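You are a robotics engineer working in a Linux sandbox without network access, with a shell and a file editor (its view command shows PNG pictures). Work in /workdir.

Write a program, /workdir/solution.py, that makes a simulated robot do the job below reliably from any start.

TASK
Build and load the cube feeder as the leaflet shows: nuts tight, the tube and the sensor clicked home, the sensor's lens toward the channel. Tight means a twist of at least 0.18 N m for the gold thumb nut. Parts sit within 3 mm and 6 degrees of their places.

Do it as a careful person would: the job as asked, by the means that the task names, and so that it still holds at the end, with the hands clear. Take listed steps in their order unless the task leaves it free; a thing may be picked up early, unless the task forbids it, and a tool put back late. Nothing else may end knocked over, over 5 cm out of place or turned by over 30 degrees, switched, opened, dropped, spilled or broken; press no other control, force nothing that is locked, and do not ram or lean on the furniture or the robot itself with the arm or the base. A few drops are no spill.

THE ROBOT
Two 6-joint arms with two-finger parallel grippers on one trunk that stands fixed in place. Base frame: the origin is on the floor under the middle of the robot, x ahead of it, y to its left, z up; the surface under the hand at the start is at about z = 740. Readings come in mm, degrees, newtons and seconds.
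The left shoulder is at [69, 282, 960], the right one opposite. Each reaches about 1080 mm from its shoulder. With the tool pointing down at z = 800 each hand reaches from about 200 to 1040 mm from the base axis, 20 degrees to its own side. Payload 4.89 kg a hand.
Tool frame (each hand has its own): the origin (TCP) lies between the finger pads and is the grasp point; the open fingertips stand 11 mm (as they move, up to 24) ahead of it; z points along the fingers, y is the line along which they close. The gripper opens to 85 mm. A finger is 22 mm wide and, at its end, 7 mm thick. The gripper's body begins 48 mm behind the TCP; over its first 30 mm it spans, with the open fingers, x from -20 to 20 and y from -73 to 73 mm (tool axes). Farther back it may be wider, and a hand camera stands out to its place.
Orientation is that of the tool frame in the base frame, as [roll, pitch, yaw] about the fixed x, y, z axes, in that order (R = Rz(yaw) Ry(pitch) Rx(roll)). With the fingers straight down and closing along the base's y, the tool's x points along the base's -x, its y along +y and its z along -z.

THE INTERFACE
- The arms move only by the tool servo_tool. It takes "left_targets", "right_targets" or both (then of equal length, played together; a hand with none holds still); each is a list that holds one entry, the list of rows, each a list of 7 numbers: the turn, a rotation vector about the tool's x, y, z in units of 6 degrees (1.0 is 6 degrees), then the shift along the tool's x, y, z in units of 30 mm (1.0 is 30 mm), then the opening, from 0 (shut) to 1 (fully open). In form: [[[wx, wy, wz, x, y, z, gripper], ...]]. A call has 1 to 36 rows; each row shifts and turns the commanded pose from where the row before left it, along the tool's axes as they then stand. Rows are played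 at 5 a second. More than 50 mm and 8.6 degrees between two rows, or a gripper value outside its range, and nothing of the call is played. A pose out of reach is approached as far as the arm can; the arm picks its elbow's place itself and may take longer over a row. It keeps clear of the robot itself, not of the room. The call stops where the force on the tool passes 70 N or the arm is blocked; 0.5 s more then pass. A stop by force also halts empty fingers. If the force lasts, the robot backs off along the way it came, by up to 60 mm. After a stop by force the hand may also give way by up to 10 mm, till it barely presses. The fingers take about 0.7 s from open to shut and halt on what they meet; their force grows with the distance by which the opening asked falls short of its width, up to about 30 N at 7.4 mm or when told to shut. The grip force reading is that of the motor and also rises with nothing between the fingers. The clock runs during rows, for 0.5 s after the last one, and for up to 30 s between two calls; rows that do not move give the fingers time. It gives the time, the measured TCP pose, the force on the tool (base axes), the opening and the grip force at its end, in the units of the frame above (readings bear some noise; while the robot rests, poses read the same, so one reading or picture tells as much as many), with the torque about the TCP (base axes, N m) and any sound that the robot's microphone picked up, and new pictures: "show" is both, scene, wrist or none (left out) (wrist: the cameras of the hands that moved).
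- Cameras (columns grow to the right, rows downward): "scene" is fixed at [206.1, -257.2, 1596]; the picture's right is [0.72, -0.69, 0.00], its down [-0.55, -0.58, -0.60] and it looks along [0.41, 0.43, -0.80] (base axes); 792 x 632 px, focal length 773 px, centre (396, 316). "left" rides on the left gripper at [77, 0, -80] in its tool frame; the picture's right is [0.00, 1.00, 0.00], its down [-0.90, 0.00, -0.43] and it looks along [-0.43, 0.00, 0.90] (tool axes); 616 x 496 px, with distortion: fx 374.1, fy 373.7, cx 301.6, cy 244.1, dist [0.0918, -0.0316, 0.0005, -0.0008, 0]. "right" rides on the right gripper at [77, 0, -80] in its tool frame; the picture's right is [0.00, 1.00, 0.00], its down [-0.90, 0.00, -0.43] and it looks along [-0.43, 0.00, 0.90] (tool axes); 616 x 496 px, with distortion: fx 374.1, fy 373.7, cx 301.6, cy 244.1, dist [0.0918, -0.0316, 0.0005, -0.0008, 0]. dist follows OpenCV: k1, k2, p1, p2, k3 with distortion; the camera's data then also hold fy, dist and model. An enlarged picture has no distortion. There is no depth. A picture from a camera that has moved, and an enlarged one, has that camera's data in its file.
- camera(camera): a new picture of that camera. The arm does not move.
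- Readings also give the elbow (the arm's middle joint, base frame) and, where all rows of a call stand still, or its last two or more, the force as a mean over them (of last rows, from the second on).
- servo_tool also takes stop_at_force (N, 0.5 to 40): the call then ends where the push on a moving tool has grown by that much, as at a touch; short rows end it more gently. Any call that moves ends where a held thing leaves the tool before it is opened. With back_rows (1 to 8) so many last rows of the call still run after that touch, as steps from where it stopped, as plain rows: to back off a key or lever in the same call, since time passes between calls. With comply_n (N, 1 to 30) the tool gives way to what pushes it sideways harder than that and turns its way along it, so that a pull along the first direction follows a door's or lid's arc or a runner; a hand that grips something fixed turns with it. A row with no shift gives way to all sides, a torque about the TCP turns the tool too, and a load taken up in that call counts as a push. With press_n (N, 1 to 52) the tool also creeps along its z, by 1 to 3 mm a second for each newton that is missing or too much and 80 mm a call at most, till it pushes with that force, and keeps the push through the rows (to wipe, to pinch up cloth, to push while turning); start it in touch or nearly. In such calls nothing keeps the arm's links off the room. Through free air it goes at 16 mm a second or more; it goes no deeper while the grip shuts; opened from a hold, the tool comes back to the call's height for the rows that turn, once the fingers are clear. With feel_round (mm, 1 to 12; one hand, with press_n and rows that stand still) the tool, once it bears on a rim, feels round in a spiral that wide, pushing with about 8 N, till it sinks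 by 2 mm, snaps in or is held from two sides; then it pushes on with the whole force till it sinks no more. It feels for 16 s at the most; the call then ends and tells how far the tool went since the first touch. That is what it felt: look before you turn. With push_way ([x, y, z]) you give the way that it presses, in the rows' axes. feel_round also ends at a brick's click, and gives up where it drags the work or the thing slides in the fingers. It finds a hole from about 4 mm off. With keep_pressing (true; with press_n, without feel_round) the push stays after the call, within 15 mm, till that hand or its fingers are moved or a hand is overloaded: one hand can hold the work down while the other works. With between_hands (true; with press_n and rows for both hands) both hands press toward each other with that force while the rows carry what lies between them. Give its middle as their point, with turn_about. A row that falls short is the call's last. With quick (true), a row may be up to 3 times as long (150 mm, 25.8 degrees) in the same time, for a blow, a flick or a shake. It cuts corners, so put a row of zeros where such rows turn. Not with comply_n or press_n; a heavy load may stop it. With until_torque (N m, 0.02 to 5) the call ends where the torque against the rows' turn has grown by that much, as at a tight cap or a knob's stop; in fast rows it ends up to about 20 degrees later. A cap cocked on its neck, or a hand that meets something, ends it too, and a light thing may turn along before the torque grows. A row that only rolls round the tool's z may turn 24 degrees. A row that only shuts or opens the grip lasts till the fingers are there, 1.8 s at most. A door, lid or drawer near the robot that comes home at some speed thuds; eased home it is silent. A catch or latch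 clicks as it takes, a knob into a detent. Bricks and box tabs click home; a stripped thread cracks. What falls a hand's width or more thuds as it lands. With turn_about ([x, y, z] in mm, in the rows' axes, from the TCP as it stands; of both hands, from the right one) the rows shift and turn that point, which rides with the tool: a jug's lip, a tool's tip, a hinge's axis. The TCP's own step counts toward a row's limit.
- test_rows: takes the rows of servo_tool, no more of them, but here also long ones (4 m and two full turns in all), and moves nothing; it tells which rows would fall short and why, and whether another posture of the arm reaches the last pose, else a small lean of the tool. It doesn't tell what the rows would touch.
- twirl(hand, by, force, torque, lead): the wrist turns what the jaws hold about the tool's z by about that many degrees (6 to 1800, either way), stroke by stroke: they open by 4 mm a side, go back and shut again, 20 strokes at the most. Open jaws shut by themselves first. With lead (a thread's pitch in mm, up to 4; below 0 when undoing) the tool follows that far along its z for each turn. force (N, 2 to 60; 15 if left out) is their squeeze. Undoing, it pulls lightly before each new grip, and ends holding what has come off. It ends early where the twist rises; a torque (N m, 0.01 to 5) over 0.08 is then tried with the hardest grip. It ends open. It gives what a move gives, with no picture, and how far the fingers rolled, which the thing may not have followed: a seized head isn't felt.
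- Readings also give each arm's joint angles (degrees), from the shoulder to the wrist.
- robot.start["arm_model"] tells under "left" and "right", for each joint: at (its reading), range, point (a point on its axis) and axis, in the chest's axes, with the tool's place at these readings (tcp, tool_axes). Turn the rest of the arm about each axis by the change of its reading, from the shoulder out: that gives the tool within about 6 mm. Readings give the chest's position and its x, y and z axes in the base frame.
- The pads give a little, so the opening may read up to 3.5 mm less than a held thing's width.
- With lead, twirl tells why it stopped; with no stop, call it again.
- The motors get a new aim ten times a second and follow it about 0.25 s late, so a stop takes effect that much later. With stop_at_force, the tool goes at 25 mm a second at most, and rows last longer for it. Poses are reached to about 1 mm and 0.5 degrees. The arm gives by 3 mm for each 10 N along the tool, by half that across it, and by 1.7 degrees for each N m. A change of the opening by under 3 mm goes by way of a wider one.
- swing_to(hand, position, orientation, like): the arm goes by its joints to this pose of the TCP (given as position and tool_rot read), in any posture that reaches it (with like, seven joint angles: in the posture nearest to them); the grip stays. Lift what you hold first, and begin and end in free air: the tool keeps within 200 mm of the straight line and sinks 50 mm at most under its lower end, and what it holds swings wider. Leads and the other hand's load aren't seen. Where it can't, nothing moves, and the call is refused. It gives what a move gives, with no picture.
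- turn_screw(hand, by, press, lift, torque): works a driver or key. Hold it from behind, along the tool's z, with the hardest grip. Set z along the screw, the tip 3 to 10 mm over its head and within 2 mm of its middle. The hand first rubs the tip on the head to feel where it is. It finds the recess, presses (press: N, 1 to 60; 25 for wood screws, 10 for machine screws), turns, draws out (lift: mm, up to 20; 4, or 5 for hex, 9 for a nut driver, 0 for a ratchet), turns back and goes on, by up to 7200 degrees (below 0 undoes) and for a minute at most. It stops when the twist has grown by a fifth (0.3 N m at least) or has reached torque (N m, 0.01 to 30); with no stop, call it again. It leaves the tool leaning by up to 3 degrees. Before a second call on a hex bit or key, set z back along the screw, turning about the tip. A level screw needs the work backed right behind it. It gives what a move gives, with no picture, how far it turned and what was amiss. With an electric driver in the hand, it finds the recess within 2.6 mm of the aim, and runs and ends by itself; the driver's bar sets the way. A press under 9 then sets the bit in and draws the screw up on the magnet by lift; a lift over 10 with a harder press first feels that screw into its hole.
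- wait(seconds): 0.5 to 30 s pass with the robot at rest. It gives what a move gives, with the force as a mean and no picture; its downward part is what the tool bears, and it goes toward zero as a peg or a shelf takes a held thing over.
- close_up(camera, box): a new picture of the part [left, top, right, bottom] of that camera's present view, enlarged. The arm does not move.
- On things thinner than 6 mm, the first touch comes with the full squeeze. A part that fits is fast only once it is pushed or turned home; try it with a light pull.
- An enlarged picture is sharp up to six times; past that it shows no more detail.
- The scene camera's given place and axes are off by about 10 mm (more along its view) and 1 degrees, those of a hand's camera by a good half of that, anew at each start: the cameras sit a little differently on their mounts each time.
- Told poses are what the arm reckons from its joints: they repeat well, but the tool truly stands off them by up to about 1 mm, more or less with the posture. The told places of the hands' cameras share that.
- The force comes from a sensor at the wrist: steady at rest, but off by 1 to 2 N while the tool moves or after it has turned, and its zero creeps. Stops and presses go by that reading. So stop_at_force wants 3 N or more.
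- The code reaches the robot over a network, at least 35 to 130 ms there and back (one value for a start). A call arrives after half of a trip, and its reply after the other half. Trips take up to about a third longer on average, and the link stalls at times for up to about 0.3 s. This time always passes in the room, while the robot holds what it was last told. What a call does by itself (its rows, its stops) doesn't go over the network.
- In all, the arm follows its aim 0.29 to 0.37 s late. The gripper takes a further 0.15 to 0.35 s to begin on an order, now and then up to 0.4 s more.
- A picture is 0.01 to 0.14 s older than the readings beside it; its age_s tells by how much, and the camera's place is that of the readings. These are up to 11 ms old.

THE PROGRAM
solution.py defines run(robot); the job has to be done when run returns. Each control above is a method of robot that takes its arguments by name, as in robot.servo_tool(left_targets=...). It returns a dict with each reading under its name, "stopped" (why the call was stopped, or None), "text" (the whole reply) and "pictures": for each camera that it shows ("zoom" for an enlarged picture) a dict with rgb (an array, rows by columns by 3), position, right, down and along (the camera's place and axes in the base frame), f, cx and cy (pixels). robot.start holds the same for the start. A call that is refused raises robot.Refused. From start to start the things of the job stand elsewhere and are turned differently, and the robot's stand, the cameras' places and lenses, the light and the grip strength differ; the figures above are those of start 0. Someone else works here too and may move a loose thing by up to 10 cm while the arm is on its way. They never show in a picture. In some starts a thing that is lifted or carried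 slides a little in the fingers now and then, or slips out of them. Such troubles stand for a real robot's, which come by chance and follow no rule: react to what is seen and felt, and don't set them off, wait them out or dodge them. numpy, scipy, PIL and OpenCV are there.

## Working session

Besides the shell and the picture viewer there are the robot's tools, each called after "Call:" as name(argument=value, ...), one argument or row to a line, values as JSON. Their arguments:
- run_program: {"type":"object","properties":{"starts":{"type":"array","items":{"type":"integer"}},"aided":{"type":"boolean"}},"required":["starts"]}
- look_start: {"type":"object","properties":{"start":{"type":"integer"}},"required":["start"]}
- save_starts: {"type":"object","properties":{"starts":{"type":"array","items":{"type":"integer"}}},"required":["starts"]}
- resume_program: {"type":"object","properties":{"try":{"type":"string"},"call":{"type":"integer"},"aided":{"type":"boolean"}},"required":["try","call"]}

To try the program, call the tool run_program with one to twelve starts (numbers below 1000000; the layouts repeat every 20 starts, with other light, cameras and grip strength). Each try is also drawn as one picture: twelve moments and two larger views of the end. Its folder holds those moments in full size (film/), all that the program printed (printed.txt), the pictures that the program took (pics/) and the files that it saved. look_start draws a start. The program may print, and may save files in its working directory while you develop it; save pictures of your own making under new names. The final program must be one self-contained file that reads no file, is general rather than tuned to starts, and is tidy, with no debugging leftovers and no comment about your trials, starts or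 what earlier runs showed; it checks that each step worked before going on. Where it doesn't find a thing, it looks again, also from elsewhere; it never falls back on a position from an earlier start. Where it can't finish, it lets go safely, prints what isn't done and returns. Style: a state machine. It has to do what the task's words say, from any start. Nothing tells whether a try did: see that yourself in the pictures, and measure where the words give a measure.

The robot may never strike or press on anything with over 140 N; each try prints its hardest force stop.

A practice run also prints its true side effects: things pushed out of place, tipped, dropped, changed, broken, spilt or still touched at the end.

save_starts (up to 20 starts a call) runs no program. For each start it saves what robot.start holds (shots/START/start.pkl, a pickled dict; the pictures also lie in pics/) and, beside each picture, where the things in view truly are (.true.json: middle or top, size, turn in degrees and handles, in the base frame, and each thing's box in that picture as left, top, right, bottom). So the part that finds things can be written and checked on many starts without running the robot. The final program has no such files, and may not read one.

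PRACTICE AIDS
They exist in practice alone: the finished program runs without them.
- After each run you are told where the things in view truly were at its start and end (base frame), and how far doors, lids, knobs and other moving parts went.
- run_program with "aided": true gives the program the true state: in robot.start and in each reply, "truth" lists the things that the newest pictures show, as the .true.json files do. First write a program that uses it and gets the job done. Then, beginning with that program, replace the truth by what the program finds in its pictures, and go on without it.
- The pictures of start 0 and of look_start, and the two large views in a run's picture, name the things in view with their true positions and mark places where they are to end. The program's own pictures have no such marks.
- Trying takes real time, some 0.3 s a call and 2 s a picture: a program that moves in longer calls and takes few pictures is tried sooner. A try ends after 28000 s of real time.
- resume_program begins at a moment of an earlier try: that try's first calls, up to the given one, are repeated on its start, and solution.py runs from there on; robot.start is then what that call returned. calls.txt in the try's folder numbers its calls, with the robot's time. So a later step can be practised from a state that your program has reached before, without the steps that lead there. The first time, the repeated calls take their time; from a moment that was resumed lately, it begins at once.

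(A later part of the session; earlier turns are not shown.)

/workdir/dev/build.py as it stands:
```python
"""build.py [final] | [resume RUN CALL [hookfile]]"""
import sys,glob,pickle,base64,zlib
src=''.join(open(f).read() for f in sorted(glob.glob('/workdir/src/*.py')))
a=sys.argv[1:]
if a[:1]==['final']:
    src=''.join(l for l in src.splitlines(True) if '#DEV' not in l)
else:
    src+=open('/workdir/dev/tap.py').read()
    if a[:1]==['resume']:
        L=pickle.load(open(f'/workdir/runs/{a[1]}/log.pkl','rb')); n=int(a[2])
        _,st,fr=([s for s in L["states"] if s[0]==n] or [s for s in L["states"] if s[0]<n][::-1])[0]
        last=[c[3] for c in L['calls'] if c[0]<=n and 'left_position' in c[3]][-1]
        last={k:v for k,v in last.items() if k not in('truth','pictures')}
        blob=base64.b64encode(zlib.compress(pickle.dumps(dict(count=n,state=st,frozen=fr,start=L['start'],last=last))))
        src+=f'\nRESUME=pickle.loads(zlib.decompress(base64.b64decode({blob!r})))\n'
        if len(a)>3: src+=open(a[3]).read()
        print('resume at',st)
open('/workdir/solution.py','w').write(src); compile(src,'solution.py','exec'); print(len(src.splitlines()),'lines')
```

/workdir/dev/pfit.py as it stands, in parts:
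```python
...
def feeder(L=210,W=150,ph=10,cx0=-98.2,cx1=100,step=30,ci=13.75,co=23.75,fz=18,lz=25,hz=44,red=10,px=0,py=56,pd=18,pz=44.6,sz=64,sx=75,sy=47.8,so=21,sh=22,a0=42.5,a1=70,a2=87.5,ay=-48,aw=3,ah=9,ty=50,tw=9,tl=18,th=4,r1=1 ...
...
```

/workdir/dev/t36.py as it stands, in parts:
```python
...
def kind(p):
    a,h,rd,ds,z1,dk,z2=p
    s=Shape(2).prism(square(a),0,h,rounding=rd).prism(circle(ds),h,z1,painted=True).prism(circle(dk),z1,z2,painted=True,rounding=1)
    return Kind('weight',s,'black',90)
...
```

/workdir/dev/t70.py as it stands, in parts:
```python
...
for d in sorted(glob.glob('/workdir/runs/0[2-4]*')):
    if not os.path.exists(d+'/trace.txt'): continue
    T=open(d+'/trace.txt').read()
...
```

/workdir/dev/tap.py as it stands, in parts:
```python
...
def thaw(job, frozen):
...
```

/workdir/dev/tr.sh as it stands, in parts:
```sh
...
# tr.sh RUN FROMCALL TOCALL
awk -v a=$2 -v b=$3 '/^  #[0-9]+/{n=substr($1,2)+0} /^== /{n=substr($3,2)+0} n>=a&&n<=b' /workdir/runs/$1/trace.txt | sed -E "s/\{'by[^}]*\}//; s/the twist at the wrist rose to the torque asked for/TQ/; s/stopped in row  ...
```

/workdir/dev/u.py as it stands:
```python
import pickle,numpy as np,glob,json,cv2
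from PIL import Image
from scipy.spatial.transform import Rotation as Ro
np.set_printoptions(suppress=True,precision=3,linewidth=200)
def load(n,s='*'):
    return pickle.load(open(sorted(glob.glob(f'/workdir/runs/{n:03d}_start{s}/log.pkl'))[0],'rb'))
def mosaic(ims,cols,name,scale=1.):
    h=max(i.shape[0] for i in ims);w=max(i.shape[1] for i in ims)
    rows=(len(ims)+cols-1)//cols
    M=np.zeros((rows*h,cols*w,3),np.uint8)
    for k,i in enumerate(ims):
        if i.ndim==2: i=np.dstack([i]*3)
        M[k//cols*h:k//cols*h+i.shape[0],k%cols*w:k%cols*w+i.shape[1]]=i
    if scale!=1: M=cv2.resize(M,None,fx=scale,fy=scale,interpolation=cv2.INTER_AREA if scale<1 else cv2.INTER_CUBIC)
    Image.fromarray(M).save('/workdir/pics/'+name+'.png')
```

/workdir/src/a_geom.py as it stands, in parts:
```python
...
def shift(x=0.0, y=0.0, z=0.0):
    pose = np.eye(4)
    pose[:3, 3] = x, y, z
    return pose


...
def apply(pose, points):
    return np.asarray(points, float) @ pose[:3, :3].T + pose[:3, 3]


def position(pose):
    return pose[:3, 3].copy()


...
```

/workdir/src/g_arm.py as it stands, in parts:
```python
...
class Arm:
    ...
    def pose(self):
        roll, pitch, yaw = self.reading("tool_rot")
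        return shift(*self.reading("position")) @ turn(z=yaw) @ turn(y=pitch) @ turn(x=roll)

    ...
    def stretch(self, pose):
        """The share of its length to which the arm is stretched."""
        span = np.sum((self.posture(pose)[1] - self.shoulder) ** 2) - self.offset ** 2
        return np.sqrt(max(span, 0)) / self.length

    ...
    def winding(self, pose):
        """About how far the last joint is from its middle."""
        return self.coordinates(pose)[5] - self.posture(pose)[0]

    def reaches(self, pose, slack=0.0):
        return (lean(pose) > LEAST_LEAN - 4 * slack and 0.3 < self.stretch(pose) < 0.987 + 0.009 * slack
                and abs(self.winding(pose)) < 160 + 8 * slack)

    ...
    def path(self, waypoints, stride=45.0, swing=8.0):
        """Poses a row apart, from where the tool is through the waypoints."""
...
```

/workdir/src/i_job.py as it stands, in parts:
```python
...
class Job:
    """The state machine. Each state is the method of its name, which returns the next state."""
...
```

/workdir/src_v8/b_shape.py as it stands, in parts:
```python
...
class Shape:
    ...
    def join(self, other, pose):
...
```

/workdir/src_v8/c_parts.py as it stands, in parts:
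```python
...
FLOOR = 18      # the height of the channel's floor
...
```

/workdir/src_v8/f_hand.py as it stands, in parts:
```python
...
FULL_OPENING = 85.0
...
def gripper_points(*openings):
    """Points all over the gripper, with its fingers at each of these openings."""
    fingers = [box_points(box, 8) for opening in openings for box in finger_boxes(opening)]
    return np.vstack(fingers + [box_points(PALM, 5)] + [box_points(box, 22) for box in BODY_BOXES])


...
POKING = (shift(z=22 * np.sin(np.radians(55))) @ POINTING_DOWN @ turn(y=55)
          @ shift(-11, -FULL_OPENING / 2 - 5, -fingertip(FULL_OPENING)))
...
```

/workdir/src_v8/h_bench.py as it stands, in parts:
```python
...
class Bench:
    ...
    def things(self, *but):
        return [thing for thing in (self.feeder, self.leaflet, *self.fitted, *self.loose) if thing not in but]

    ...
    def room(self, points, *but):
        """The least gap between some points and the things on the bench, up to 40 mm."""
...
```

```bash
cd /workdir/dev; python - <<'E'
from u import *
import re
for d in sorted(glob.glob('/workdir/runs/048_*')):
    L=pickle.load(open(d+'/log.pkl','rb'))
    tilt=[x['tilt'] for k,_,_,r in L['calls'] for x in (r.get('truth') or []) if 'tube' in x['name']][-1]
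    print(d[-8:],'tube tilt',tilt,re.findall(r'heard: (\w+)|^(done: \w+)',open(d+'/trace.txt').read(),re.M).__repr__().replace("'', ","").replace(", ''",""))
E
grep -A14 "== CLICK" ../runs/048_start166/trace.txt | sed -E "s/stopped in row ([0-9]+) \([a-z]+ hand\): the force on the tool changed by as much as was asked; the commanded pose[^|]*/STOP \1/; s/ servo//; s/, / /g; s/^ +//" | cut -c1-150 | sed -n 16,40p;  grep -h twirl ../runs/048_start173/trace.txt | sed -E "s/p\[.*tz/tz/; s/the twist at the wrist rose to the torque asked for/TQ/; s/'lead': 1.0, //" | cut -c1-160; grep -o "w25.[0-9] g[0-9]*" ../runs/048_start173/trace.txt | tr '\n' ' '
```

```text
start166 tube tilt 0 [('done: pusher'), ('snap'), ('pop'), ('snap'), ('done: sensor'), ('done: bridge'), ('done: first'), ('done: second'), ('snap'), ('pop'), ('snap'), ('done: tube')]
start169 tube tilt 0 [('done: pusher'), ('snap'), ('pop'), ('snap'), ('done: sensor'), ('done: bridge'), ('done: first'), ('done: second'), ('snap'), ('pop'), ('snap'), ('done: tube')]
start170 tube tilt 0 [('done: pusher'), ('snap'), ('pop'), ('snap'), ('done: sensor'), ('done: bridge'), ('done: first'), ('done: second'), ('snap'), ('pop'), ('snap'), ('done: tube')]
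start173 tube tilt 0 [('done: pusher'), ('snap'), ('pop'), ('snap'), ('done: sensor'), ('done: bridge'), ('done: first'), ('done: second'), ('thud'), ('snap'), ('pop'), ('snap'), ('done: tube')]
--
== CLICK @111 sensor
#112 r n6 {'press_n': 20.0} t210 p[692.5 -14.9 796.3] r[-179.7 0.3 -179.7] f[-7.3 -0.6 19.0] tz-0.12 w22.1 g38 
click False -0.16
CLICK: the sensor didn't click
== RECOVER @112 sensor
#113 r n4  t211 p[692.5 -14.9 796.3] r[-179.8 0.3 -179.7] f[-0.5 2.9 -5.8] tz-0.02 w22.1 g38 
#114 r n4  t213 p[693.8 -16.3 810.8] r[-179.7 0.3 -179.7] f[-0.1 -0.5 -0.8] tz-0.02 w22.1 g38 heard: pop
== CARRY @114 sensor
held sensor [694.3 -16.8 786.5] yaw -89.8 lean 0.2 e0.86 c0.83 [-0.12 -0.41 -0.09] [ 0.  -0.  -0.1]
#116 r n7  t215 p[693.1 -14.4 822.2] r[-179.9 -0.3 -179.7] f[-0.4 0.2 0.5] tz0.01 w22.1 g38 
== ALIGN @116 sensor
held sensor [693.4 -14.8 798. ] yaw -89.6 lean 0.4 e0.85 c0.87 [-0.14  0.03 -0.06] [-0.   0.  -0.2]
base feeder [644.7  59.5 772.3] yaw -89.7 lean 0.0 e0.83 c0.00 [-0.57  0.29  0.34]
#119 r n4  t218 p[692.2 -13.7 812.0] r[-179.9 -0.3 -179.7] f[-0.2 -0.3 -0.5] tz0.00 w22.1 g38 
== INSERT @119 sensor
--
== CLICK @123 sensor
#124 r n6 {'press_n': 20.0} t225 p[692.7 -14.9 796.5] r[-179.8 0.1 -179.7] f[-4.6 -2.1 18.4] tz0.00 w22.1 g38 
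click True -0.71
== RELEASE @124 sensor
#125 r n5  t228 p[692.6 -14.9 796.4] r[-179.8 0.2 -179.7] f[0.1 0.4 -0.1] tz0.00 w32.3 g0 
#126 r n6  t230 p[692.8 -15.0 842.4] r[-179.8 0.2 -179.7] f[0.3 0.4 -0.5] tz-0.02 w32.3 g0 
== VERIFY @126 sensor
#127 r n6  t232 p[706.2 -11.4 862.4] r[-179.9 9.9 -179.7] f[0.3 -0.5 0.2] tz-0.02 w85.1 g0 
  #168 twirl r n0 {'by': 900, 'force': 15, 'torque': 0.1} t363 tz-0.04 w38.0 g0 fingers rolled: 900.0 | strokes: 6
  #170 twirl r n0 {'by': 900, 'force': 15, 'torque': 0.1} t428 tz-0.03 w38.0 g0 fingers rolled: 900.0 | strokes: 6
  #172 twirl r n0 {'by': 900, 'force': 15, 'torque': 0.1} t466 tz0.00 w38.0 g0 fingers rolled: 232.0 | strokes: 4 | stopped: TQ
  #174 twirl r n0 {'by': 150, 'force': 60, 'torque': 0.32} t487 tz-0.02 w37.6 g0 fingers rolled: 150.0 | strokes: 3
  #176 twirl r n0 {'by': 40, 'force': 60, 'torque': 0.22} t496 tz-0.03 w38.8 g0 fingers rolled: 40.0 | strokes: 1
  #178 twirl r n0 {'by': 150, 'force': 60, 'torque': 0.32} t518 tz-0.04 w39.6 g0 fingers rolled: 150.0 | strokes: 2
  #180 twirl r n0 {'by': 40, 'force': 60, 'torque': 0.215} t526 tz-0.05 w38.8 g0 fingers rolled: 40.0 | strokes: 1
  #182 twirl r n0 {'by': 150, 'force': 60, 'torque': 0.32} t554 tz-0.03 w38.4 g0 fingers rolled: 150.0 | strokes: 3
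  #184 twirl r n0 {'by': 40, 'force': 60, 'torque': 0.21} t579 tz-0.04 w38.4 g0 fingers rolled: 16.0 | strokes: 2 | stopped: TQ
  #186 twirl r n0 {'by': 150, 'force': 60, 'torque': 0.32} t608 tz-0.04 w38.0 g0 fingers rolled: 150.0 | strokes: 3
  #188 twirl r n0 {'by': 40, 'force': 60, 'torque': 0.205} t618 tz-0.04 w37.6 g0 fingers rolled: 40.0 | strokes: 1
  #205 twirl l n0 {'by': 900, 'force': 15, 'torque': 0.1} t663 tz0.05 w38.8 g0 fingers rolled: 0.0 | strokes: 2 | stopped: TQ
  #207 twirl l n0 {'by': 150, 'force': 60, 'torque': 0.32} t685 tz0.06 w38.8 g0 fingers rolled: 150.0 | strokes: 2
  #209 twirl l n0 {'by': 40, 'force': 60, 'torque': 0.19999999999999998} t708 tz0.06 w39.2 g0 fingers rolled: 13.0 | strokes: 2 | stopped: TQ
  #253 twirl l n0 {'by': 900, 'force': 15, 'torque': 0.1} t856 tz0.02 w38.4 g0 fingers rolled: 900.0 | strokes: 6
  #255 twirl l n0 {'by': 900, 'force': 15, 'torque': 0.1} t922 tz0.02 w38.0 g0 fingers rolled: 900.0 | strokes: 6
  #257 twirl l n0 {'by': 900, 'force': 15, 'torque': 0.1} t958 tz-0.03 w38.0 g0 fingers rolled: 241.0 | strokes: 4 | stopped: TQ
  #259 twirl l n0 {'by': 150, 'force': 60, 'torque': 0.32} t970 tz0.01 w38.8 g0 fingers rolled: 150.0 | strokes: 2
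  #261 twirl l n0 {'by': 40, 'force': 60, 'torque': 0.22} t993 tz0.00 w39.2 g0 fingers rolled: 1.0 | strokes: 2 | stopped: TQ
w25.6 g22 w25.6 g22 w25.6 g22 w25.6 g22 w25.2 g22 w25.2 g22 w25.6 g22 w25.6 g22 w25.6 g21 w25.2 g22 w25.2 g22 w25.2 g21 w25.2 g22 w25.2 g22 w25.2 g22 
```

```bash
cd /workdir; cp -r src src_v9; python dev/build.py final; awk 'length>120' solution.py; grep -c "DEV\|Job2\|pickle" solution.py; cp solution.py dev/final_049.py; diff dev/final_043.py solution.py
```

```text
2105 lines
0
7a8
> import re
1035c1036
<         self.heard_click = False
---
>         self.latched = False            # whether a catch was last heard to take, and not to let go
1124c1125,1126
<         self.heard_click |= "snap" in sounds or "click" in sounds
---
>         for sound in re.findall("snap|click|pop", sounds):
>             self.latched = sound != "pop"
1160,1165d1161
<     def is_held_down(self):
<         """Whether what the fingers grip stands a light pull."""
<         self.play([self.aim], rest=4)
<         start = self.pose
<         return self.feel_to(shift(z=8) @ self.aim, force=5, stride=1) and distance_between(self.pose, start) < 3
< 
1925a1922
>         self.fastened = False
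1964c1961
<         arm.heard_click = False
---
>         arm.latched = False
1982,1992c1979,1986
<         """Presses the part home; if it isn't heard to click, a light pull tells whether it is fast."""
<         arm = self.arm
<         arm.press(CLICK_FORCE)
<         self.fastened = arm.heard_click or arm.is_held_down()
<         if self.fastened:
<             return State.RELEASE
<         if self.part.kind is not TUBE:
<             raise Setback(f"the {self.part.kind.name} didn't click")
<         print("CLICK: the tube didn't click, so it is turned over")
<         arm.feel_to(self.over_seat(0))
<         self.held = self.held @ END_FOR_END
---
>         """Presses the part home. If it isn't heard to click it is put in anew, and then the tube is turned over."""
>         self.arm.press(CLICK_FORCE)
>         if not self.arm.latched:
>             self.tries["silences"] += 1
>             if self.part.kind is not TUBE or self.tries["silences"] % 2:
>                 raise Setback(f"the {self.part.kind.name} didn't click")
>             print("CLICK: the tube didn't click, so it is turned over")
>             self.held = self.held @ END_FOR_END
2040a2035,2036
>         if self.step.joint is Joint.CLICKED:
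>             self.fastened = self.arm.latched
```

Call:
run_program(
  starts=[177,178,179,180,181,182,183,184,185,186,187,188],
  aided=false,
)

```text
start 177: the program ran to its end; ended at 927 s after 340 calls; force stops 0; side effects: none; picture: runs/049_start177/film.png
truly, at the start (base frame, mm): blue pusher middle [592.0, 271.0, 765.0], turned -147.0 degrees; orange bridge middle [836.0, 367.0, 751.0], turned 33.0 degrees; purple cube middle [744.0, -329.0, 752.0], turned 171.0 degrees; white cube middle [474.0, 78.0, 752.0], turned -108.0 degrees; pink cube middle [646.0, -166.0, 752.0], turned 153.0 degrees; steel weight middle [565.0, -159.0, 762.0], turned -144.0 degrees; gold thumb nut middle [505.0, -183.0, 747.0], turned 118.0 degrees; gold thumb nut middle [680.0, -244.0, 747.0], turned -102.0 degrees; magazine tube middle [612.0, -101.0, 771.0], turned 135.0 degrees; green sensor middle [666.0, 242.0, 762.0], turned 133.0 degrees; feeder leaflet middle [865.0, -35.0, 873.0], turned -86.0 degrees; sensor stand middle [615.0, 405.0, 748.0], turned -90.0 degrees
truly, at the end (base frame, mm): blue pusher middle [645.0, 109.0, 783.0], turned -90.0 degrees; orange bridge middle [645.0, 61.0, 796.0], turned 90.0 degrees; purple cube middle [645.0, 60.0, 770.0], turned 178.0 degrees; white cube middle [646.0, 60.0, 795.0], turned -90.0 degrees; pink cube middle [645.0, 60.0, 820.0], turned 180.0 degrees; steel weight middle [645.0, 60.0, 855.0], turned -90.0 degrees; gold thumb nut middle [589.0, 60.0, 800.0], turned 93.0 degrees; gold thumb nut middle [701.0, 60.0, 800.0], turned -94.0 degrees; magazine tube middle [645.0, 61.0, 824.0], turned -180.0 degrees; green sensor middle [693.0, -15.0, 772.0], turned -90.0 degrees;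 sensor stand middle [615.0, 405.0, 748.0], turned -90.0 degrees; scrap tray middle [665.0, 600.0, 751.0], turned -93.0 degrees; black thumb nut middle [525.0, 745.0, 747.0], turned 90.0 degrees
done: pusher in the channel
done: sensor clicked into its socket
done: bridge on the studs
done: first nut tight
done: second nut tight
done: tube clicked into the bridge
done: purple cube in the tube
done: white cube in the tube
done: pink cube in the tube
done: weight on the cubes

start 178: the program ran to its end; ended at 995 s after 378 calls; force stops 0; side effects: none; picture: runs/049_start178/film.png
truly, at the start (base frame, mm): blue pusher middle [538.0, 264.0, 765.0], turned 56.0 degrees; orange bridge middle [721.0, 299.0, 751.0], turned 112.0 degrees; purple cube middle [555.0, 35.0, 752.0], turned -82.0 degrees; white cube middle [507.0, -130.0, 752.0], turned -95.0 degrees; pink cube middle [530.0, -201.0, 752.0], turned 49.0 degrees; steel weight middle [652.0, -105.0, 762.0], turned -153.0 degrees; gold thumb nut middle [598.0, -238.0, 747.0], turned 53.0 degrees; gold thumb nut middle [747.0, -142.0, 747.0], turned 140.0 degrees; magazine tube middle [791.0, -237.0, 771.0], turned 15.0 degrees; green sensor middle [781.0, 401.0, 762.0], turned 165.0 degrees; sensor stand middle [615.0, 405.0, 748.0], turned -90.0 degrees
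truly, at the end (base frame, mm): orange bridge middle [645.0, 60.0, 796.0], turned 90.0 degrees; purple cube middle [645.0, 60.0, 770.0], turned -90.0 degrees; white cube middle [646.0, 61.0, 795.0], turned -90.0 degrees; pink cube middle [644.0, 61.0, 820.0], turned 90.0 degrees; steel weight middle [644.0, 60.0, 855.0], turned -180.0 degrees; gold thumb nut middle [701.0, 60.0, 800.0], turned 29.0 degrees; gold thumb nut middle [589.0, 60.0, 800.0], turned 147.0 degrees; magazine tube middle [645.0, 60.0, 824.0], turned 0.0 degrees; sensor stand middle [615.0, 405.0, 748.0], turned -90.0 degrees; scrap tray middle [665.0, 600.0, 751.0], turned -93.0 degrees; black thumb nut middle [525.0, 745.0, 747.0], turned 90.0 degrees
done: pusher in the channel
done: sensor clicked into its socket
done: bridge on the studs
done: first nut tight
GRASP: the fingers are empty
done: second nut tight
done: tube clicked into the bridge
done: purple cube in the tube
done: white cube in the tube
done: pink cube in the tube
done: weight on the cubes

start 179: the program ran to its end; ended at 918 s after 335 calls; force stops 0; side effects: none; picture: runs/049_start179/film.png
truly, at the start (base frame, mm): blue pusher middle [502.0, 305.0, 765.0], turned 151.0 degrees; orange bridge middle [879.0, 303.0, 751.0], turned 95.0 degrees; purple cube middle [540.0, 60.0, 752.0], turned -84.0 degrees; white cube middle [652.0, -234.0, 752.0], turned 67.0 degrees; pink cube middle [645.0, -52.0, 752.0], turned -104.0 degrees; steel weight middle [751.0, -17.0, 762.0], turned -52.0 degrees; gold thumb nut middle [760.0, 98.0, 747.0], turned -155.0 degrees; gold thumb nut middle [746.0, -302.0, 747.0], turned 17.0 degrees; magazine tube middle [506.0, -189.0, 771.0], turned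 -89.0 degrees; green sensor middle [519.0, 232.0, 762.0], turned -23.0 degrees; sensor stand middle [615.0, 455.0, 748.0], turned -90.0 degrees; scrap tray middle [665.0, 650.0, 751.0], turned -93.0 degrees
truly, at the end (base frame, mm): blue pusher middle [645.0, 160.0, 783.0], turned -90.0 degrees; orange bridge middle [645.0, 110.0, 796.0], turned 90.0 degrees; purple cube middle [646.0, 110.0, 770.0], turned -91.0 degrees; white cube middle [645.0, 111.0, 795.0], turned 90.0 degrees; pink cube middle [645.0, 110.0, 820.0], turned -92.0 degrees; steel weight middle [646.0, 111.0, 855.0], turned 1.0 degrees; gold thumb nut middle [589.0, 110.0, 800.0], turned 171.0 degrees; gold thumb nut middle [701.0, 110.0, 800.0], turned 20.0 degrees; magazine tube middle [645.0, 110.0, 824.0], turned -90.0 degrees; sensor stand middle [615.0, 455.0, 748.0], turned -90.0 degrees; scrap tray middle [665.0, 650.0, 751.0], turned -93.0 degrees; black thumb nut middle [525.0, 795.0, 747.0], turned 90.0 degrees
done: pusher in the channel
done: sensor clicked into its socket
done: bridge on the studs
done: first nut tight
done: second nut tight
done: tube clicked into the bridge
done: purple cube in the tube
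done: white cube in the tube
done: pink cube in the tube
done: weight on the cubes

start 180: the program ran to its end; ended at 900 s after 327 calls; force stops 0; side effects: none; picture: runs/049_start180/film.png
truly, at the start (base frame, mm): blue pusher middle [532.0, 277.0, 765.0], turned -168.0 degrees; orange bridge middle [774.0, 337.0, 751.0], turned 29.0 degrees; purple cube middle [716.0, -4.0, 752.0], turned -70.0 degrees; white cube middle [839.0, 123.0, 752.0], turned 33.0 degrees; pink cube middle [673.0, -59.0, 752.0], turned 73.0 degrees; steel weight middle [470.0, 130.0, 762.0], turned 9.0 degrees; gold thumb nut middle [807.0, 219.0, 747.0], turned -107.0 degrees; gold thumb nut middle [500.0, 17.0, 747.0], turned 39.0 degrees; magazine tube middle [638.0, -249.0, 771.0], turned 133.0 degrees; green sensor middle [679.0, 438.0, 762.0], turned -127.0 degrees; sensor stand middle [665.0, 505.0, 748.0], turned -90.0 degrees
truly, at the end (base frame, mm): blue pusher middle [695.0, 210.0, 783.0], turned -90.0 degrees; orange bridge middle [695.0, 160.0, 796.0], turned 90.0 degrees; purple cube middle [695.0, 160.0, 770.0], turned -91.0 degrees; white cube middle [695.0, 161.0, 795.0], turned -2.0 degrees; pink cube middle [694.0, 160.0, 820.0], turned 86.0 degrees; steel weight middle [695.0, 160.0, 855.0], turned 0.0 degrees; gold thumb nut middle [639.0, 160.0, 800.0], turned -136.0 degrees; gold thumb nut middle [751.0, 160.0, 800.0], turned 42.0 degrees; magazine tube middle [695.0, 160.0, 824.0], turned 89.0 degrees; sensor stand middle [665.0, 505.0, 748.0], turned -90.0 degrees; scrap tray middle [715.0, 700.0, 751.0], turned -93.0 degrees
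done: pusher in the channel
done: sensor clicked into its socket
done: bridge on the studs
done: first nut tight
done: second nut tight
done: tube clicked into the bridge
done: purple cube in the tube
done: white cube in the tube
done: pink cube in the tube
done: weight on the cubes

start 181: the program ran to its end; ended at 1025 s after 376 calls; force stops 0; side effects: none; picture: runs/049_start181/film.png
truly, at the start (base frame, mm): blue pusher middle [531.0, 445.0, 765.0], turned -162.0 degrees; orange bridge middle [818.0, 446.0, 751.0], turned -1.0 degrees; purple cube middle [840.0, -289.0, 752.0], turned 151.0 degrees; white cube middle [709.0, -154.0, 752.0], turned -33.0 degrees; pink cube middle [645.0, -251.0, 752.0], turned 28.0 degrees; steel weight middle [739.0, -224.0, 762.0], turned 125.0 degrees; gold thumb nut middle [694.0, -55.0, 747.0], turned 118.0 degrees; gold thumb nut middle [540.0, -64.0, 747.0], turned -121.0 degrees; magazine tube middle [854.0, -141.0, 771.0], turned -139.0 degrees; green sensor middle [601.0, 54.0, 762.0], turned -16.0 degrees
truly, at the end (base frame, mm): blue pusher middle [745.0, 160.0, 783.0], turned -90.0 degrees; orange bridge middle [745.0, 110.0, 796.0], turned -90.0 degrees; purple cube middle [746.0, 111.0, 770.0], turned 179.0 degrees; white cube middle [746.0, 109.0, 795.0], turned -1.0 degrees; pink cube middle [745.0, 110.0, 820.0], turned 1.0 degrees; steel weight middle [745.0, 110.0, 855.0], turned 180.0 degrees; gold thumb nut middle [689.0, 110.0, 800.0], turned 65.0 degrees; gold thumb nut middle [801.0, 110.0, 800.0], turned -116.0 degrees; magazine tube middle [745.0, 110.0, 824.0], turned -180.0 degrees; sensor stand middle [715.0, 455.0, 748.0], turned -90.0 degrees
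done: pusher in the channel
done: sensor clicked into its socket
CARRY: the fingers are empty
CARRY: the fingers are empty
done: bridge on the studs
done: first nut tight
done: second nut tight
done: tube clicked into the bridge
done: purple cube in the tube
done: white cube in the tube
done: pink cube in the tube
done: weight on the cubes

start 182: the program ran to its end; ended at 1068 s after 393 calls; force stops 0; side effects: none; picture: runs/049_start182/film.png
truly, at the start (base frame, mm): blue pusher middle [898.0, -26.0, 765.0], turned -93.0 degrees; orange bridge middle [699.0, 200.0, 751.0], turned -97.0 degrees; purple cube middle [662.0, -23.0, 752.0], turned 2.0 degrees; white cube middle [925.0, 121.0, 752.0], turned -154.0 degrees; pink cube middle [525.0, -196.0, 752.0], turned -120.0 degrees; steel weight middle [836.0, -158.0, 762.0], turned 53.0 degrees; gold thumb nut middle [911.0, -280.0, 747.0], turned 49.0 degrees; gold thumb nut middle [704.0, -283.0, 747.0], turned 81.0 degrees; magazine tube middle [770.0, -353.0, 771.0], turned 87.0 degrees; green sensor middle [971.0, 315.0, 762.0], turned 28.0 degrees; sensor stand middle [765.0, 355.0, 748.0], turned -90.0 degrees
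truly, at the end (base frame, mm): blue pusher middle [795.0, 60.0, 783.0], turned -90.0 degrees; orange bridge middle [795.0, 10.0, 796.0], turned -89.0 degrees; purple cube middle [795.0, 11.0, 770.0], turned 1.0 degrees; white cube middle [796.0, 11.0, 795.0], turned 179.0 degrees; pink cube middle [796.0, 10.0, 820.0], turned -89.0 degrees; steel weight middle [796.0, 10.0, 855.0], turned 91.0 degrees; gold thumb nut middle [851.0, 10.0, 800.0], turned 76.0 degrees; gold thumb nut middle [739.0, 10.0, 800.0], turned 66.0 degrees; magazine tube middle [795.0, 10.0, 824.0], turned -180.0 degrees; green sensor middle [843.0, -65.0, 772.0], turned -90.0 degrees; black thumb nut middle [675.0, 695.0, 747.0], turned 90.0 degrees; sensor stand middle [765.0, 355.0, 748.0], turned -90.0 degrees
done: pusher in the channel
done: sensor clicked into its socket
done: bridge on the studs
done: first nut tight
GRASP: the fingers are empty
done: second nut tight
GRASP: the tube is no longer where it was
done: tube clicked into the bridge
done: purple cube in the tube
done: white cube in the tube
done: pink cube in the tube
done: weight on the cubes

start 183: the program ran to its end; ended at 997 s after 403 calls; force stops 0; side effects: none; picture: runs/049_start183/film.png
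truly, at the start (base frame, mm): blue pusher middle [807.0, 298.0, 765.0], turned 46.0 degrees; orange bridge middle [680.0, 338.0, 751.0], turned -56.0 degrees; purple cube middle [820.0, -14.0, 752.0], turned 63.0 degrees; white cube middle [818.0, 201.0, 752.0], turned 153.0 degrees; pink cube middle [947.0, -284.0, 752.0], turned -56.0 degrees; steel weight middle [839.0, 52.0, 762.0], turned 147.0 degrees; gold thumb nut middle [695.0, -202.0, 747.0], turned -52.0 degrees; gold thumb nut middle [889.0, -175.0, 747.0], turned 57.0 degrees; magazine tube middle [536.0, 68.0, 771.0], turned 173.0 degrees; green sensor middle [518.0, 133.0, 762.0], turned -141.0 degrees
truly, at the end (base frame, mm): blue pusher middle [695.0, 160.0, 783.0], turned -90.0 degrees; orange bridge middle [695.0, 111.0, 796.0], turned -90.0 degrees; purple cube middle [696.0, 111.0, 770.0], turned 91.0 degrees; white cube middle [696.0, 111.0, 795.0], turned -180.0 degrees; pink cube middle [696.0, 110.0, 820.0], turned -89.0 degrees; steel weight middle [695.0, 111.0, 855.0], turned -180.0 degrees; gold thumb nut middle [639.0, 110.0, 800.0], turned -69.0 degrees; gold thumb nut middle [751.0, 110.0, 800.0], turned 61.0 degrees; magazine tube middle [695.0, 111.0, 824.0], turned -180.0 degrees; green sensor middle [743.0, 35.0, 772.0], turned -89.0 degrees; sensor stand middle [665.0, 455.0, 748.0], turned -90.0 degrees; scrap tray middle [715.0, 650.0, 751.0], turned -93.0 degrees
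done: pusher in the channel
done: pusher in the channel
done: pusher in the channel
done: pusher in the channel
done: pusher in the channel
done: sensor clicked into its socket
done: bridge on the studs
done: first nut tight
done: second nut tight
done: tube clicked into the bridge
done: purple cube in the tube
done: white cube in the tube
done: pink cube in the tube
done: weight on the cubes

start 184: the program ran to its end; ended at 959 s after 342 calls; force stops 0; side effects: none; picture: runs/049_start184/film.png
truly, at the start (base frame, mm): blue pusher middle [864.0, 208.0, 765.0], turned 4.0 degrees; orange bridge middle [553.0, 93.0, 751.0], turned -13.0 degrees; purple cube middle [802.0, -292.0, 752.0], turned -106.0 degrees; white cube middle [888.0, 73.0, 752.0], turned -29.0 degrees; pink cube middle [523.0, -180.0, 752.0], turned 174.0 degrees; steel weight middle [546.0, -121.0, 762.0], turned -46.0 degrees; gold thumb nut middle [781.0, -101.0, 747.0], turned -80.0 degrees; gold thumb nut middle [883.0, -185.0, 747.0], turned -110.0 degrees; magazine tube middle [609.0, -79.0, 771.0], turned -130.0 degrees; green sensor middle [862.0, 3.0, 762.0], turned -164.0 degrees; sensor stand middle [715.0, 405.0, 748.0], turned -90.0 degrees; feeder leaflet middle [1024.0, 50.0, 873.0], turned -91.0 degrees
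truly, at the end (base frame, mm): blue pusher middle [746.0, 110.0, 783.0], turned -90.0 degrees; orange bridge middle [745.0, 60.0, 796.0], turned -90.0 degrees; purple cube middle [744.0, 59.0, 770.0], turned -89.0 degrees; white cube middle [744.0, 59.0, 795.0], turned 0.0 degrees; pink cube middle [746.0, 61.0, 820.0], turned -87.0 degrees; steel weight middle [746.0, 61.0, 855.0], turned 1.0 degrees; gold thumb nut middle [689.0, 60.0, 800.0], turned -137.0 degrees; gold thumb nut middle [801.0, 60.0, 800.0], turned -108.0 degrees; magazine tube middle [745.0, 60.0, 824.0], turned -90.0 degrees; green sensor middle [793.0, -15.0, 772.0], turned -90.0 degrees; sensor stand middle [715.0, 405.0, 748.0], turned -90.0 degrees; black thumb nut middle [625.0, 745.0, 747.0], turned 90.0 degrees; scrap tray middle [765.0, 600.0, 751.0], turned -93.0 degrees
done: pusher in the channel
done: sensor clicked into its socket
done: bridge on the studs
done: first nut tight
done: second nut tight
done: tube clicked into the bridge
done: purple cube in the tube
done: white cube in the tube
done: pink cube in the tube
done: weight on the cubes

start 185: the program ran to its end; ended at 1035 s after 378 calls; force stops 0; side effects: none; picture: runs/049_start185/film.png
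truly, at the start (base frame, mm): blue pusher middle [865.0, 153.0, 765.0], turned 82.0 degrees; orange bridge middle [639.0, 224.0, 751.0], turned -40.0 degrees; purple cube middle [886.0, 21.0, 752.0], turned 101.0 degrees; white cube middle [827.0, -168.0, 752.0], turned -163.0 degrees; pink cube middle [693.0, -58.0, 752.0], turned -125.0 degrees; steel weight middle [617.0, 49.0, 762.0], turned 40.0 degrees; gold thumb nut middle [843.0, 69.0, 747.0], turned 174.0 degrees; gold thumb nut middle [743.0, -257.0, 747.0], turned 140.0 degrees; magazine tube middle [761.0, -84.0, 771.0], turned -97.0 degrees; green sensor middle [572.0, 371.0, 762.0], turned -66.0 degrees
truly, at the end (base frame, mm): blue pusher middle [745.0, 159.0, 783.0], turned -90.0 degrees; orange bridge middle [745.0, 110.0, 796.0], turned -90.0 degrees; purple cube middle [745.0, 107.0, 770.0], turned 92.0 degrees; white cube middle [745.0, 111.0, 795.0], turned 179.0 degrees; pink cube middle [746.0, 111.0, 820.0], turned -90.0 degrees; steel weight middle [746.0, 111.0, 855.0], turned 91.0 degrees; gold thumb nut middle [689.0, 110.0, 800.0], turned 110.0 degrees; gold thumb nut middle [801.0, 110.0, 800.0], turned 174.0 degrees; magazine tube middle [745.0, 110.0, 824.0], turned -90.0 degrees; green sensor middle [793.0, 35.0, 772.0], turned -90.0 degrees; sensor stand middle [715.0, 455.0, 748.0], turned -90.0 degrees
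done: pusher in the channel
done: sensor clicked into its socket
done: bridge on the studs
done: first nut tight
done: second nut tight
done: tube clicked into the bridge
done: purple cube in the tube
NUDGE_CUBE: the first cube is off its place, and can't be got at now
done: white cube in the tube
NUDGE_CUBE: the first cube is off its place, and can't be got at now
done: pink cube in the tube
NUDGE_CUBE: the first cube is off its place, and can't be got at now
done: weight on the cubes
not right: the purple cube stays off its place

start 186: the program ran to its end; ended at 953 s after 356 calls; force stops 0; side effects: none; picture: runs/049_start186/film.png
truly, at the start (base frame, mm): blue pusher middle [663.0, 315.0, 765.0], turned 89.0 degrees; orange bridge middle [470.0, 183.0, 751.0], turned 5.0 degrees; purple cube middle [678.0, -273.0, 752.0], turned 153.0 degrees; white cube middle [617.0, -262.0, 752.0], turned 78.0 degrees; pink cube middle [764.0, -60.0, 752.0], turned 178.0 degrees; steel weight middle [792.0, 88.0, 762.0], turned 12.0 degrees; gold thumb nut middle [548.0, 55.0, 747.0], turned -64.0 degrees; gold thumb nut middle [588.0, -167.0, 747.0], turned -109.0 degrees; magazine tube middle [716.0, -154.0, 771.0], turned 38.0 degrees; green sensor middle [609.0, 276.0, 762.0], turned 125.0 degrees; sensor stand middle [615.0, 405.0, 748.0], turned -90.0 degrees; scrap tray middle [665.0, 600.0, 751.0], turned -93.0 degrees; feeder leaflet middle [926.0, 94.0, 873.0], turned -91.0 degrees
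truly, at the end (base frame, mm): blue pusher middle [646.0, 110.0, 783.0], turned -90.0 degrees; orange bridge middle [645.0, 60.0, 796.0], turned -90.0 degrees; purple cube middle [645.0, 61.0, 770.0], turned -177.0 degrees; white cube middle [645.0, 59.0, 795.0], turned 90.0 degrees; pink cube middle [646.0, 61.0, 820.0], turned -179.0 degrees; steel weight middle [645.0, 60.0, 855.0], turned 0.0 degrees; gold thumb nut middle [589.0, 60.0, 800.0], turned -127.0 degrees; gold thumb nut middle [701.0, 60.0, 800.0], turned -109.0 degrees; magazine tube middle [645.0, 60.0, 824.0], turned 0.0 degrees; green sensor middle [693.0, -15.0, 772.0], turned -90.0 degrees; sensor stand middle [615.0, 405.0, 748.0], turned -90.0 degrees; scrap tray middle [665.0, 600.0, 751.0], turned -93.0 degrees; black thumb nut middle [525.0, 745.0, 747.0], turned 90.0 degrees
done: pusher in the channel
done: sensor clicked into its socket
CARRY: the fingers are empty
done: bridge on the studs
done: first nut tight
done: second nut tight
done: tube clicked into the bridge
done: purple cube in the tube
done: white cube in the tube
done: pink cube in the tube
done: weight on the cubes

start 187: the program ran to its end; ended at 928 s after 342 calls; force stops 0; side effects: none; picture: runs/049_start187/film.png
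truly, at the start (base frame, mm): blue pusher middle [737.0, 223.0, 765.0], turned 74.0 degrees; orange bridge middle [541.0, 162.0, 751.0], turned -81.0 degrees; purple cube middle [511.0, 1.0, 752.0], turned 67.0 degrees; white cube middle [838.0, 16.0, 752.0], turned -50.0 degrees; pink cube middle [814.0, -80.0, 752.0], turned -74.0 degrees; steel weight middle [732.0, -156.0, 762.0], turned -2.0 degrees; gold thumb nut middle [794.0, -127.0, 747.0], turned -86.0 degrees; gold thumb nut middle [491.0, -295.0, 747.0], turned -48.0 degrees; magazine tube middle [486.0, -216.0, 771.0], turned -114.0 degrees; green sensor middle [801.0, 148.0, 762.0], turned 107.0 degrees; sensor stand middle [665.0, 355.0, 748.0], turned -90.0 degrees
truly, at the end (base frame, mm): blue pusher middle [695.0, 60.0, 783.0], turned -90.0 degrees; orange bridge middle [695.0, 10.0, 796.0], turned -90.0 degrees; purple cube middle [695.0, 12.0, 770.0], turned 87.0 degrees; white cube middle [695.0, 9.0, 795.0], turned 0.0 degrees; pink cube middle [697.0, 11.0, 820.0], turned -90.0 degrees; steel weight middle [696.0, 10.0, 855.0], turned 1.0 degrees; gold thumb nut middle [639.0, 10.0, 800.0], turned -44.0 degrees; gold thumb nut middle [751.0, 10.0, 800.0], turned -10.0 degrees; magazine tube middle [695.0, 10.0, 824.0], turned -90.0 degrees; green sensor middle [743.0, -65.0, 772.0], turned -90.0 degrees; sensor stand middle [665.0, 355.0, 748.0], turned -90.0 degrees; black thumb nut middle [575.0, 695.0, 747.0], turned 90.0 degrees; scrap tray middle [715.0, 550.0, 751.0], turned -93.0 degrees
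done: pusher in the channel
done: sensor clicked into its socket
done: bridge on the studs
done: first nut tight
done: second nut tight
done: tube clicked into the bridge
done: purple cube in the tube
done: white cube in the tube
done: pink cube in the tube
done: weight on the cubes

start 188: the program ran to its end; ended at 947 s after 338 calls; force stops 0; side effects: none; picture: runs/049_start188/film.png
truly, at the start (base frame, mm): blue pusher middle [649.0, 339.0, 765.0], turned 116.0 degrees; orange bridge middle [812.0, 396.0, 751.0], turned -178.0 degrees; purple cube middle [656.0, -291.0, 752.0], turned -72.0 degrees; white cube middle [861.0, 208.0, 752.0], turned -47.0 degrees; pink cube middle [491.0, -97.0, 752.0], turned 98.0 degrees; steel weight middle [700.0, -37.0, 762.0], turned 63.0 degrees; gold thumb nut middle [676.0, -95.0, 747.0], turned 52.0 degrees; gold thumb nut middle [591.0, -98.0, 747.0], turned -180.0 degrees; magazine tube middle [734.0, -158.0, 771.0], turned -145.0 degrees; green sensor middle [851.0, 288.0, 762.0], turned -11.0 degrees; sensor stand middle [715.0, 455.0, 748.0], turned -90.0 degrees
truly, at the end (base frame, mm): blue pusher middle [745.0, 160.0, 783.0], turned -90.0 degrees; orange bridge middle [745.0, 110.0, 796.0], turned 90.0 degrees; purple cube middle [744.0, 109.0, 770.0], turned -90.0 degrees; white cube middle [746.0, 110.0, 795.0], turned 0.0 degrees; pink cube middle [747.0, 111.0, 820.0], turned -179.0 degrees; steel weight middle [745.0, 112.0, 855.0], turned 91.0 degrees; gold thumb nut middle [689.0, 110.0, 800.0], turned 2.0 degrees; gold thumb nut middle [801.0, 110.0, 800.0], turned 179.0 degrees; magazine tube middle [745.0, 110.0, 824.0], turned -179.0 degrees; green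 sensor middle [793.0, 35.0, 772.0], turned -90.0 degrees; sensor stand middle [715.0, 455.0, 748.0], turned -90.0 degrees
done: pusher in the channel
done: sensor clicked into its socket
done: bridge on the studs
done: first nut tight
done: second nut tight
done: tube clicked into the bridge
done: purple cube in the tube
NUDGE_CUBE: the first cube is off its place, and can't be got at now
done: white cube in the tube
NUDGE_CUBE: the first cube is off its place, and can't be got at now
done: pink cube in the tube
NUDGE_CUBE: the first cube is off its place, and can't be got at now
done: weight on the cubes
```

```bash
cd /workdir/dev; cat > t71.py <<'E'
from u import *
import sys
src=''.join(open(f).read() for f in sorted(glob.glob('/workdir/src/*.py')))+open('tap.py').read()
exec(src)
def getjob(d,state='CHECK_CUBE',k=0):
    L=pickle.load(open(d+'/log.pkl','rb'))
    class R: start=L['start']
    job=Job(R); S=[s for s in L['states'] if s[1]==state]
    if not S: return None
    thaw(job,S[k][2]); return job
def layouts():
    seen={}
    for d in sorted(glob.glob('/workdir/runs/0[34]*_start*/log.pkl'),reverse=True):
        n=int(d.split('start')[1].split('/')[0])%20
        if n not in seen:
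            try: job=getjob(d[:-8])
            except Exception as e: continue
            if job: seen[n]=job
        if len(seen)==20: break
    return dict(sorted(seen.items()))
if __name__=='__main__':
  for n,job in layouts().items():
    b=job.bench; poke=b.feeder.pose@shift(11.7,0,FLOOR)@POKING
    pts=apply(poke,gripper_points(FULL_OPENING))
    print(n,np.round(position(b.feeder.pose))[:2],[(a.name[0],bool(a.reaches(poke)),round(float(a.stretch(poke)),2),round(a.winding(poke))) for a in job.arms.values()],
      [(t.kind.name,round(b.room(pts,*b.things(t)))) for t in b.things(b.feeder,*b.fitted) if b.room(pts,*b.things(t))<25])
E
python t71.py; grep -c "== NUDGE" ../runs/04[12]*/trace.txt | grep -v ":0"; grep -h "can't be got at now" ../runs/0*/printed.txt | wc -l; grep -l "can't be got at now" ../runs/0*/printed.txt ../runs/0*/trace.txt
```

```text
0 [695. 160.] [('l', True, 0.82, -60), ('r', True, 0.72, -110)] []
1 [745. 109.] [('l', True, 0.91, -59), ('r', True, 0.74, -104)] []
2 [795.  10.] [('l', False, 1.04, -55), ('r', True, 0.75, -96)] []
3 [696. 110.] [('l', True, 0.86, -57), ('r', True, 0.69, -105)] []
4 [745.  60.] [('l', True, 0.95, -56), ('r', True, 0.71, -100)] []
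5 [745. 110.] [('l', True, 0.91, -59), ('r', True, 0.74, -105)] [('pink cube', 17), ('weight', -1)]
6 [645.  59.] [('l', True, 0.87, -52), ('r', True, 0.6, -102)] []
7 [695.  10.] [('l', True, 0.96, -51), ('r', True, 0.63, -96)] []
8 [745. 111.] [('l', True, 0.91, -59), ('r', True, 0.74, -105)] [('weight', 2)]
9 [695.  59.] [('l', True, 0.91, -54), ('r', True, 0.66, -101)] []
10 [746.  60.] [('l', True, 0.95, -56), ('r', True, 0.71, -100)] []
11 [646.  61.] [('l', True, 0.87, -52), ('r', True, 0.6, -102)] [('white cube', -7)]
12 [696.   9.] [('l', True, 0.96, -51), ('r', True, 0.63, -96)] [('weight', 25), ('pink cube', 20)]
13 [746. 160.] [('l', True, 0.87, -62), ('r', True, 0.77, -108)] []
14 [645.  11.] [('l', True, 0.92, -50), ('r', True, 0.57, -97)] [('weight', 16)]
15 [746. 111.] [('l', True, 0.91, -59), ('r', True, 0.74, -104)] []
16 [745. 111.] [('l', True, 0.91, -59), ('r', True, 0.74, -104)] [('pink cube', 12)]
17 [644.  62.] [('l', True, 0.87, -52), ('r', True, 0.6, -102)] []
18 [646.  60.] [('l', True, 0.87, -52), ('r', True, 0.6, -102)] [('weight', 13)]
19 [646. 110.] [('l', True, 0.82, -55), ('r', True, 0.63, -107)] [('pink cube', 17)]
../runs/041_start139/trace.txt:3
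../runs/041_start146/trace.txt:2
../runs/041_start150/trace.txt:1
../runs/042_start154/trace.txt:4
../runs/042_start155/trace.txt:2
../runs/042_start156/trace.txt:3
../runs/042_start160/trace.txt:1
../runs/042_start161/trace.txt:1
../runs/042_start164/trace.txt:2
8
../runs/040_start131/printed.txt
../runs/043_start171/printed.txt
../runs/049_start185/printed.txt
../runs/049_start188/printed.txt
../runs/028_start56/trace.txt
../runs/028_start58/trace.txt
../runs/032_start114/trace.txt
../runs/032_start116/trace.txt
../runs/032_start118/trace.txt
../runs/032_start119/trace.txt
../runs/036_start128/trace.txt
../runs/041_start139/trace.txt
../runs/042_start154/trace.txt
../runs/042_start156/trace.txt
```

```bash
cd /workdir/dev; tail -48 ../runs/049_start185/calls.txt | awk '{printf "%s:%.1f%s ", $1, $2-p, substr($4,1,2); p=$2}'; echo; python - <<'E'
from u import *
import os
fs=sorted(glob.glob('/workdir/runs/049_start185/pics/*.png'))[-12:]
ims=[]
for f in fs:
    im=np.array(Image.open(f).convert('RGB'))
    im=cv2.resize(im,(410,330),interpolation=cv2.INTER_AREA)
    cv2.putText(im,os.path.basename(f),(5,20),0,0.6,(255,255,0),2); ims.append(im)
mosaic(ims,4,'a')
E
for f in $(grep -l "== NUDGE" ../runs/04[12]*/trace.txt); do echo $f $(grep -E "^   foot|== NUDGE|^NUDGE|^done: (pur|whi|pin|wei)" $f | sed -E 's/== NUDGE.*/N/; s/^NUDGE.*/blocked/; s/   foot (-?[0-9]\.[0-9]).*/\1/; s/done: (...).*/[\1]/' | tr '\n' ' '); done
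```

```text
331:917.2cl 332:1.5se 333:2.5se 334:0.0cl 335:1.7se 336:1.9se 337:0.0cl 338:3.9se 339:0.0cl 340:0.3ca 341:1.6se 342:4.6se 343:2.9se 344:1.9se 345:2.0se 346:0.0ca 347:0.1cl 348:2.7se 349:0.1ca 350:0.0cl 351:4.8se 352:0.0ca 353:0.2cl 354:7.7se 355:0.1ca 356:3.3se 357:5.1se 358:2.7se 359:7.6se 360:0.1ca 361:0.1cl 362:7.6se 363:0.0ca 364:3.3se 365:5.1se 366:2.7se 367:7.8se 368:0.0ca 369:0.2cl 370:7.8se 371:0.0ca 372:3.1se 373:5.2se 374:2.5se 375:7.7se 376:0.0ca 377:0.2cl 378:4.9se 
../runs/041_start139/trace.txt 2.8 [pur] 3.0 N blocked [whi] 2.8 N blocked [pin] 2.6 N -0.7 [wei] -0.3
../runs/041_start146/trace.txt 5.8 [pur] 5.8 N 0.8 [whi] 1.0 [pin] 2.2 N 1.0 [wei] 1.2
../runs/041_start150/trace.txt 3.4 [pur] 3.2 N 1.0 [whi] 0.8 [pin] 0.6 [wei] 0.6
../runs/042_start154/trace.txt 5.2 [pur] 5.2 N blocked [whi] 5.0 N blocked [pin] 4.8 N blocked [wei] 5.0 N -0.5
../runs/042_start155/trace.txt 3.2 [pur] 3.2 N 0.6 [whi] 0.8 [pin] 1.0 [wei] 1.6 N -0.5
../runs/042_start156/trace.txt 7.0 [pur] 7.0 N blocked [whi] 7.0 N blocked [pin] 7.2 N -0.7 [wei] -0.1
../runs/042_start160/trace.txt 2.2 [pur] 2.4 N 0.6 [whi] 0.4 [pin] 0.4 [wei] 0.6
../runs/042_start161/trace.txt 5.3 [pur] 5.3 [whi] 1.4 [pin] 1.4 [wei] 1.6 N 0.8
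../runs/042_start164/trace.txt 7.2 [pur] 7.4 N 2.2 N -0.1 [whi] -0.1 [pin] -0.1 [wei] -0.1
```

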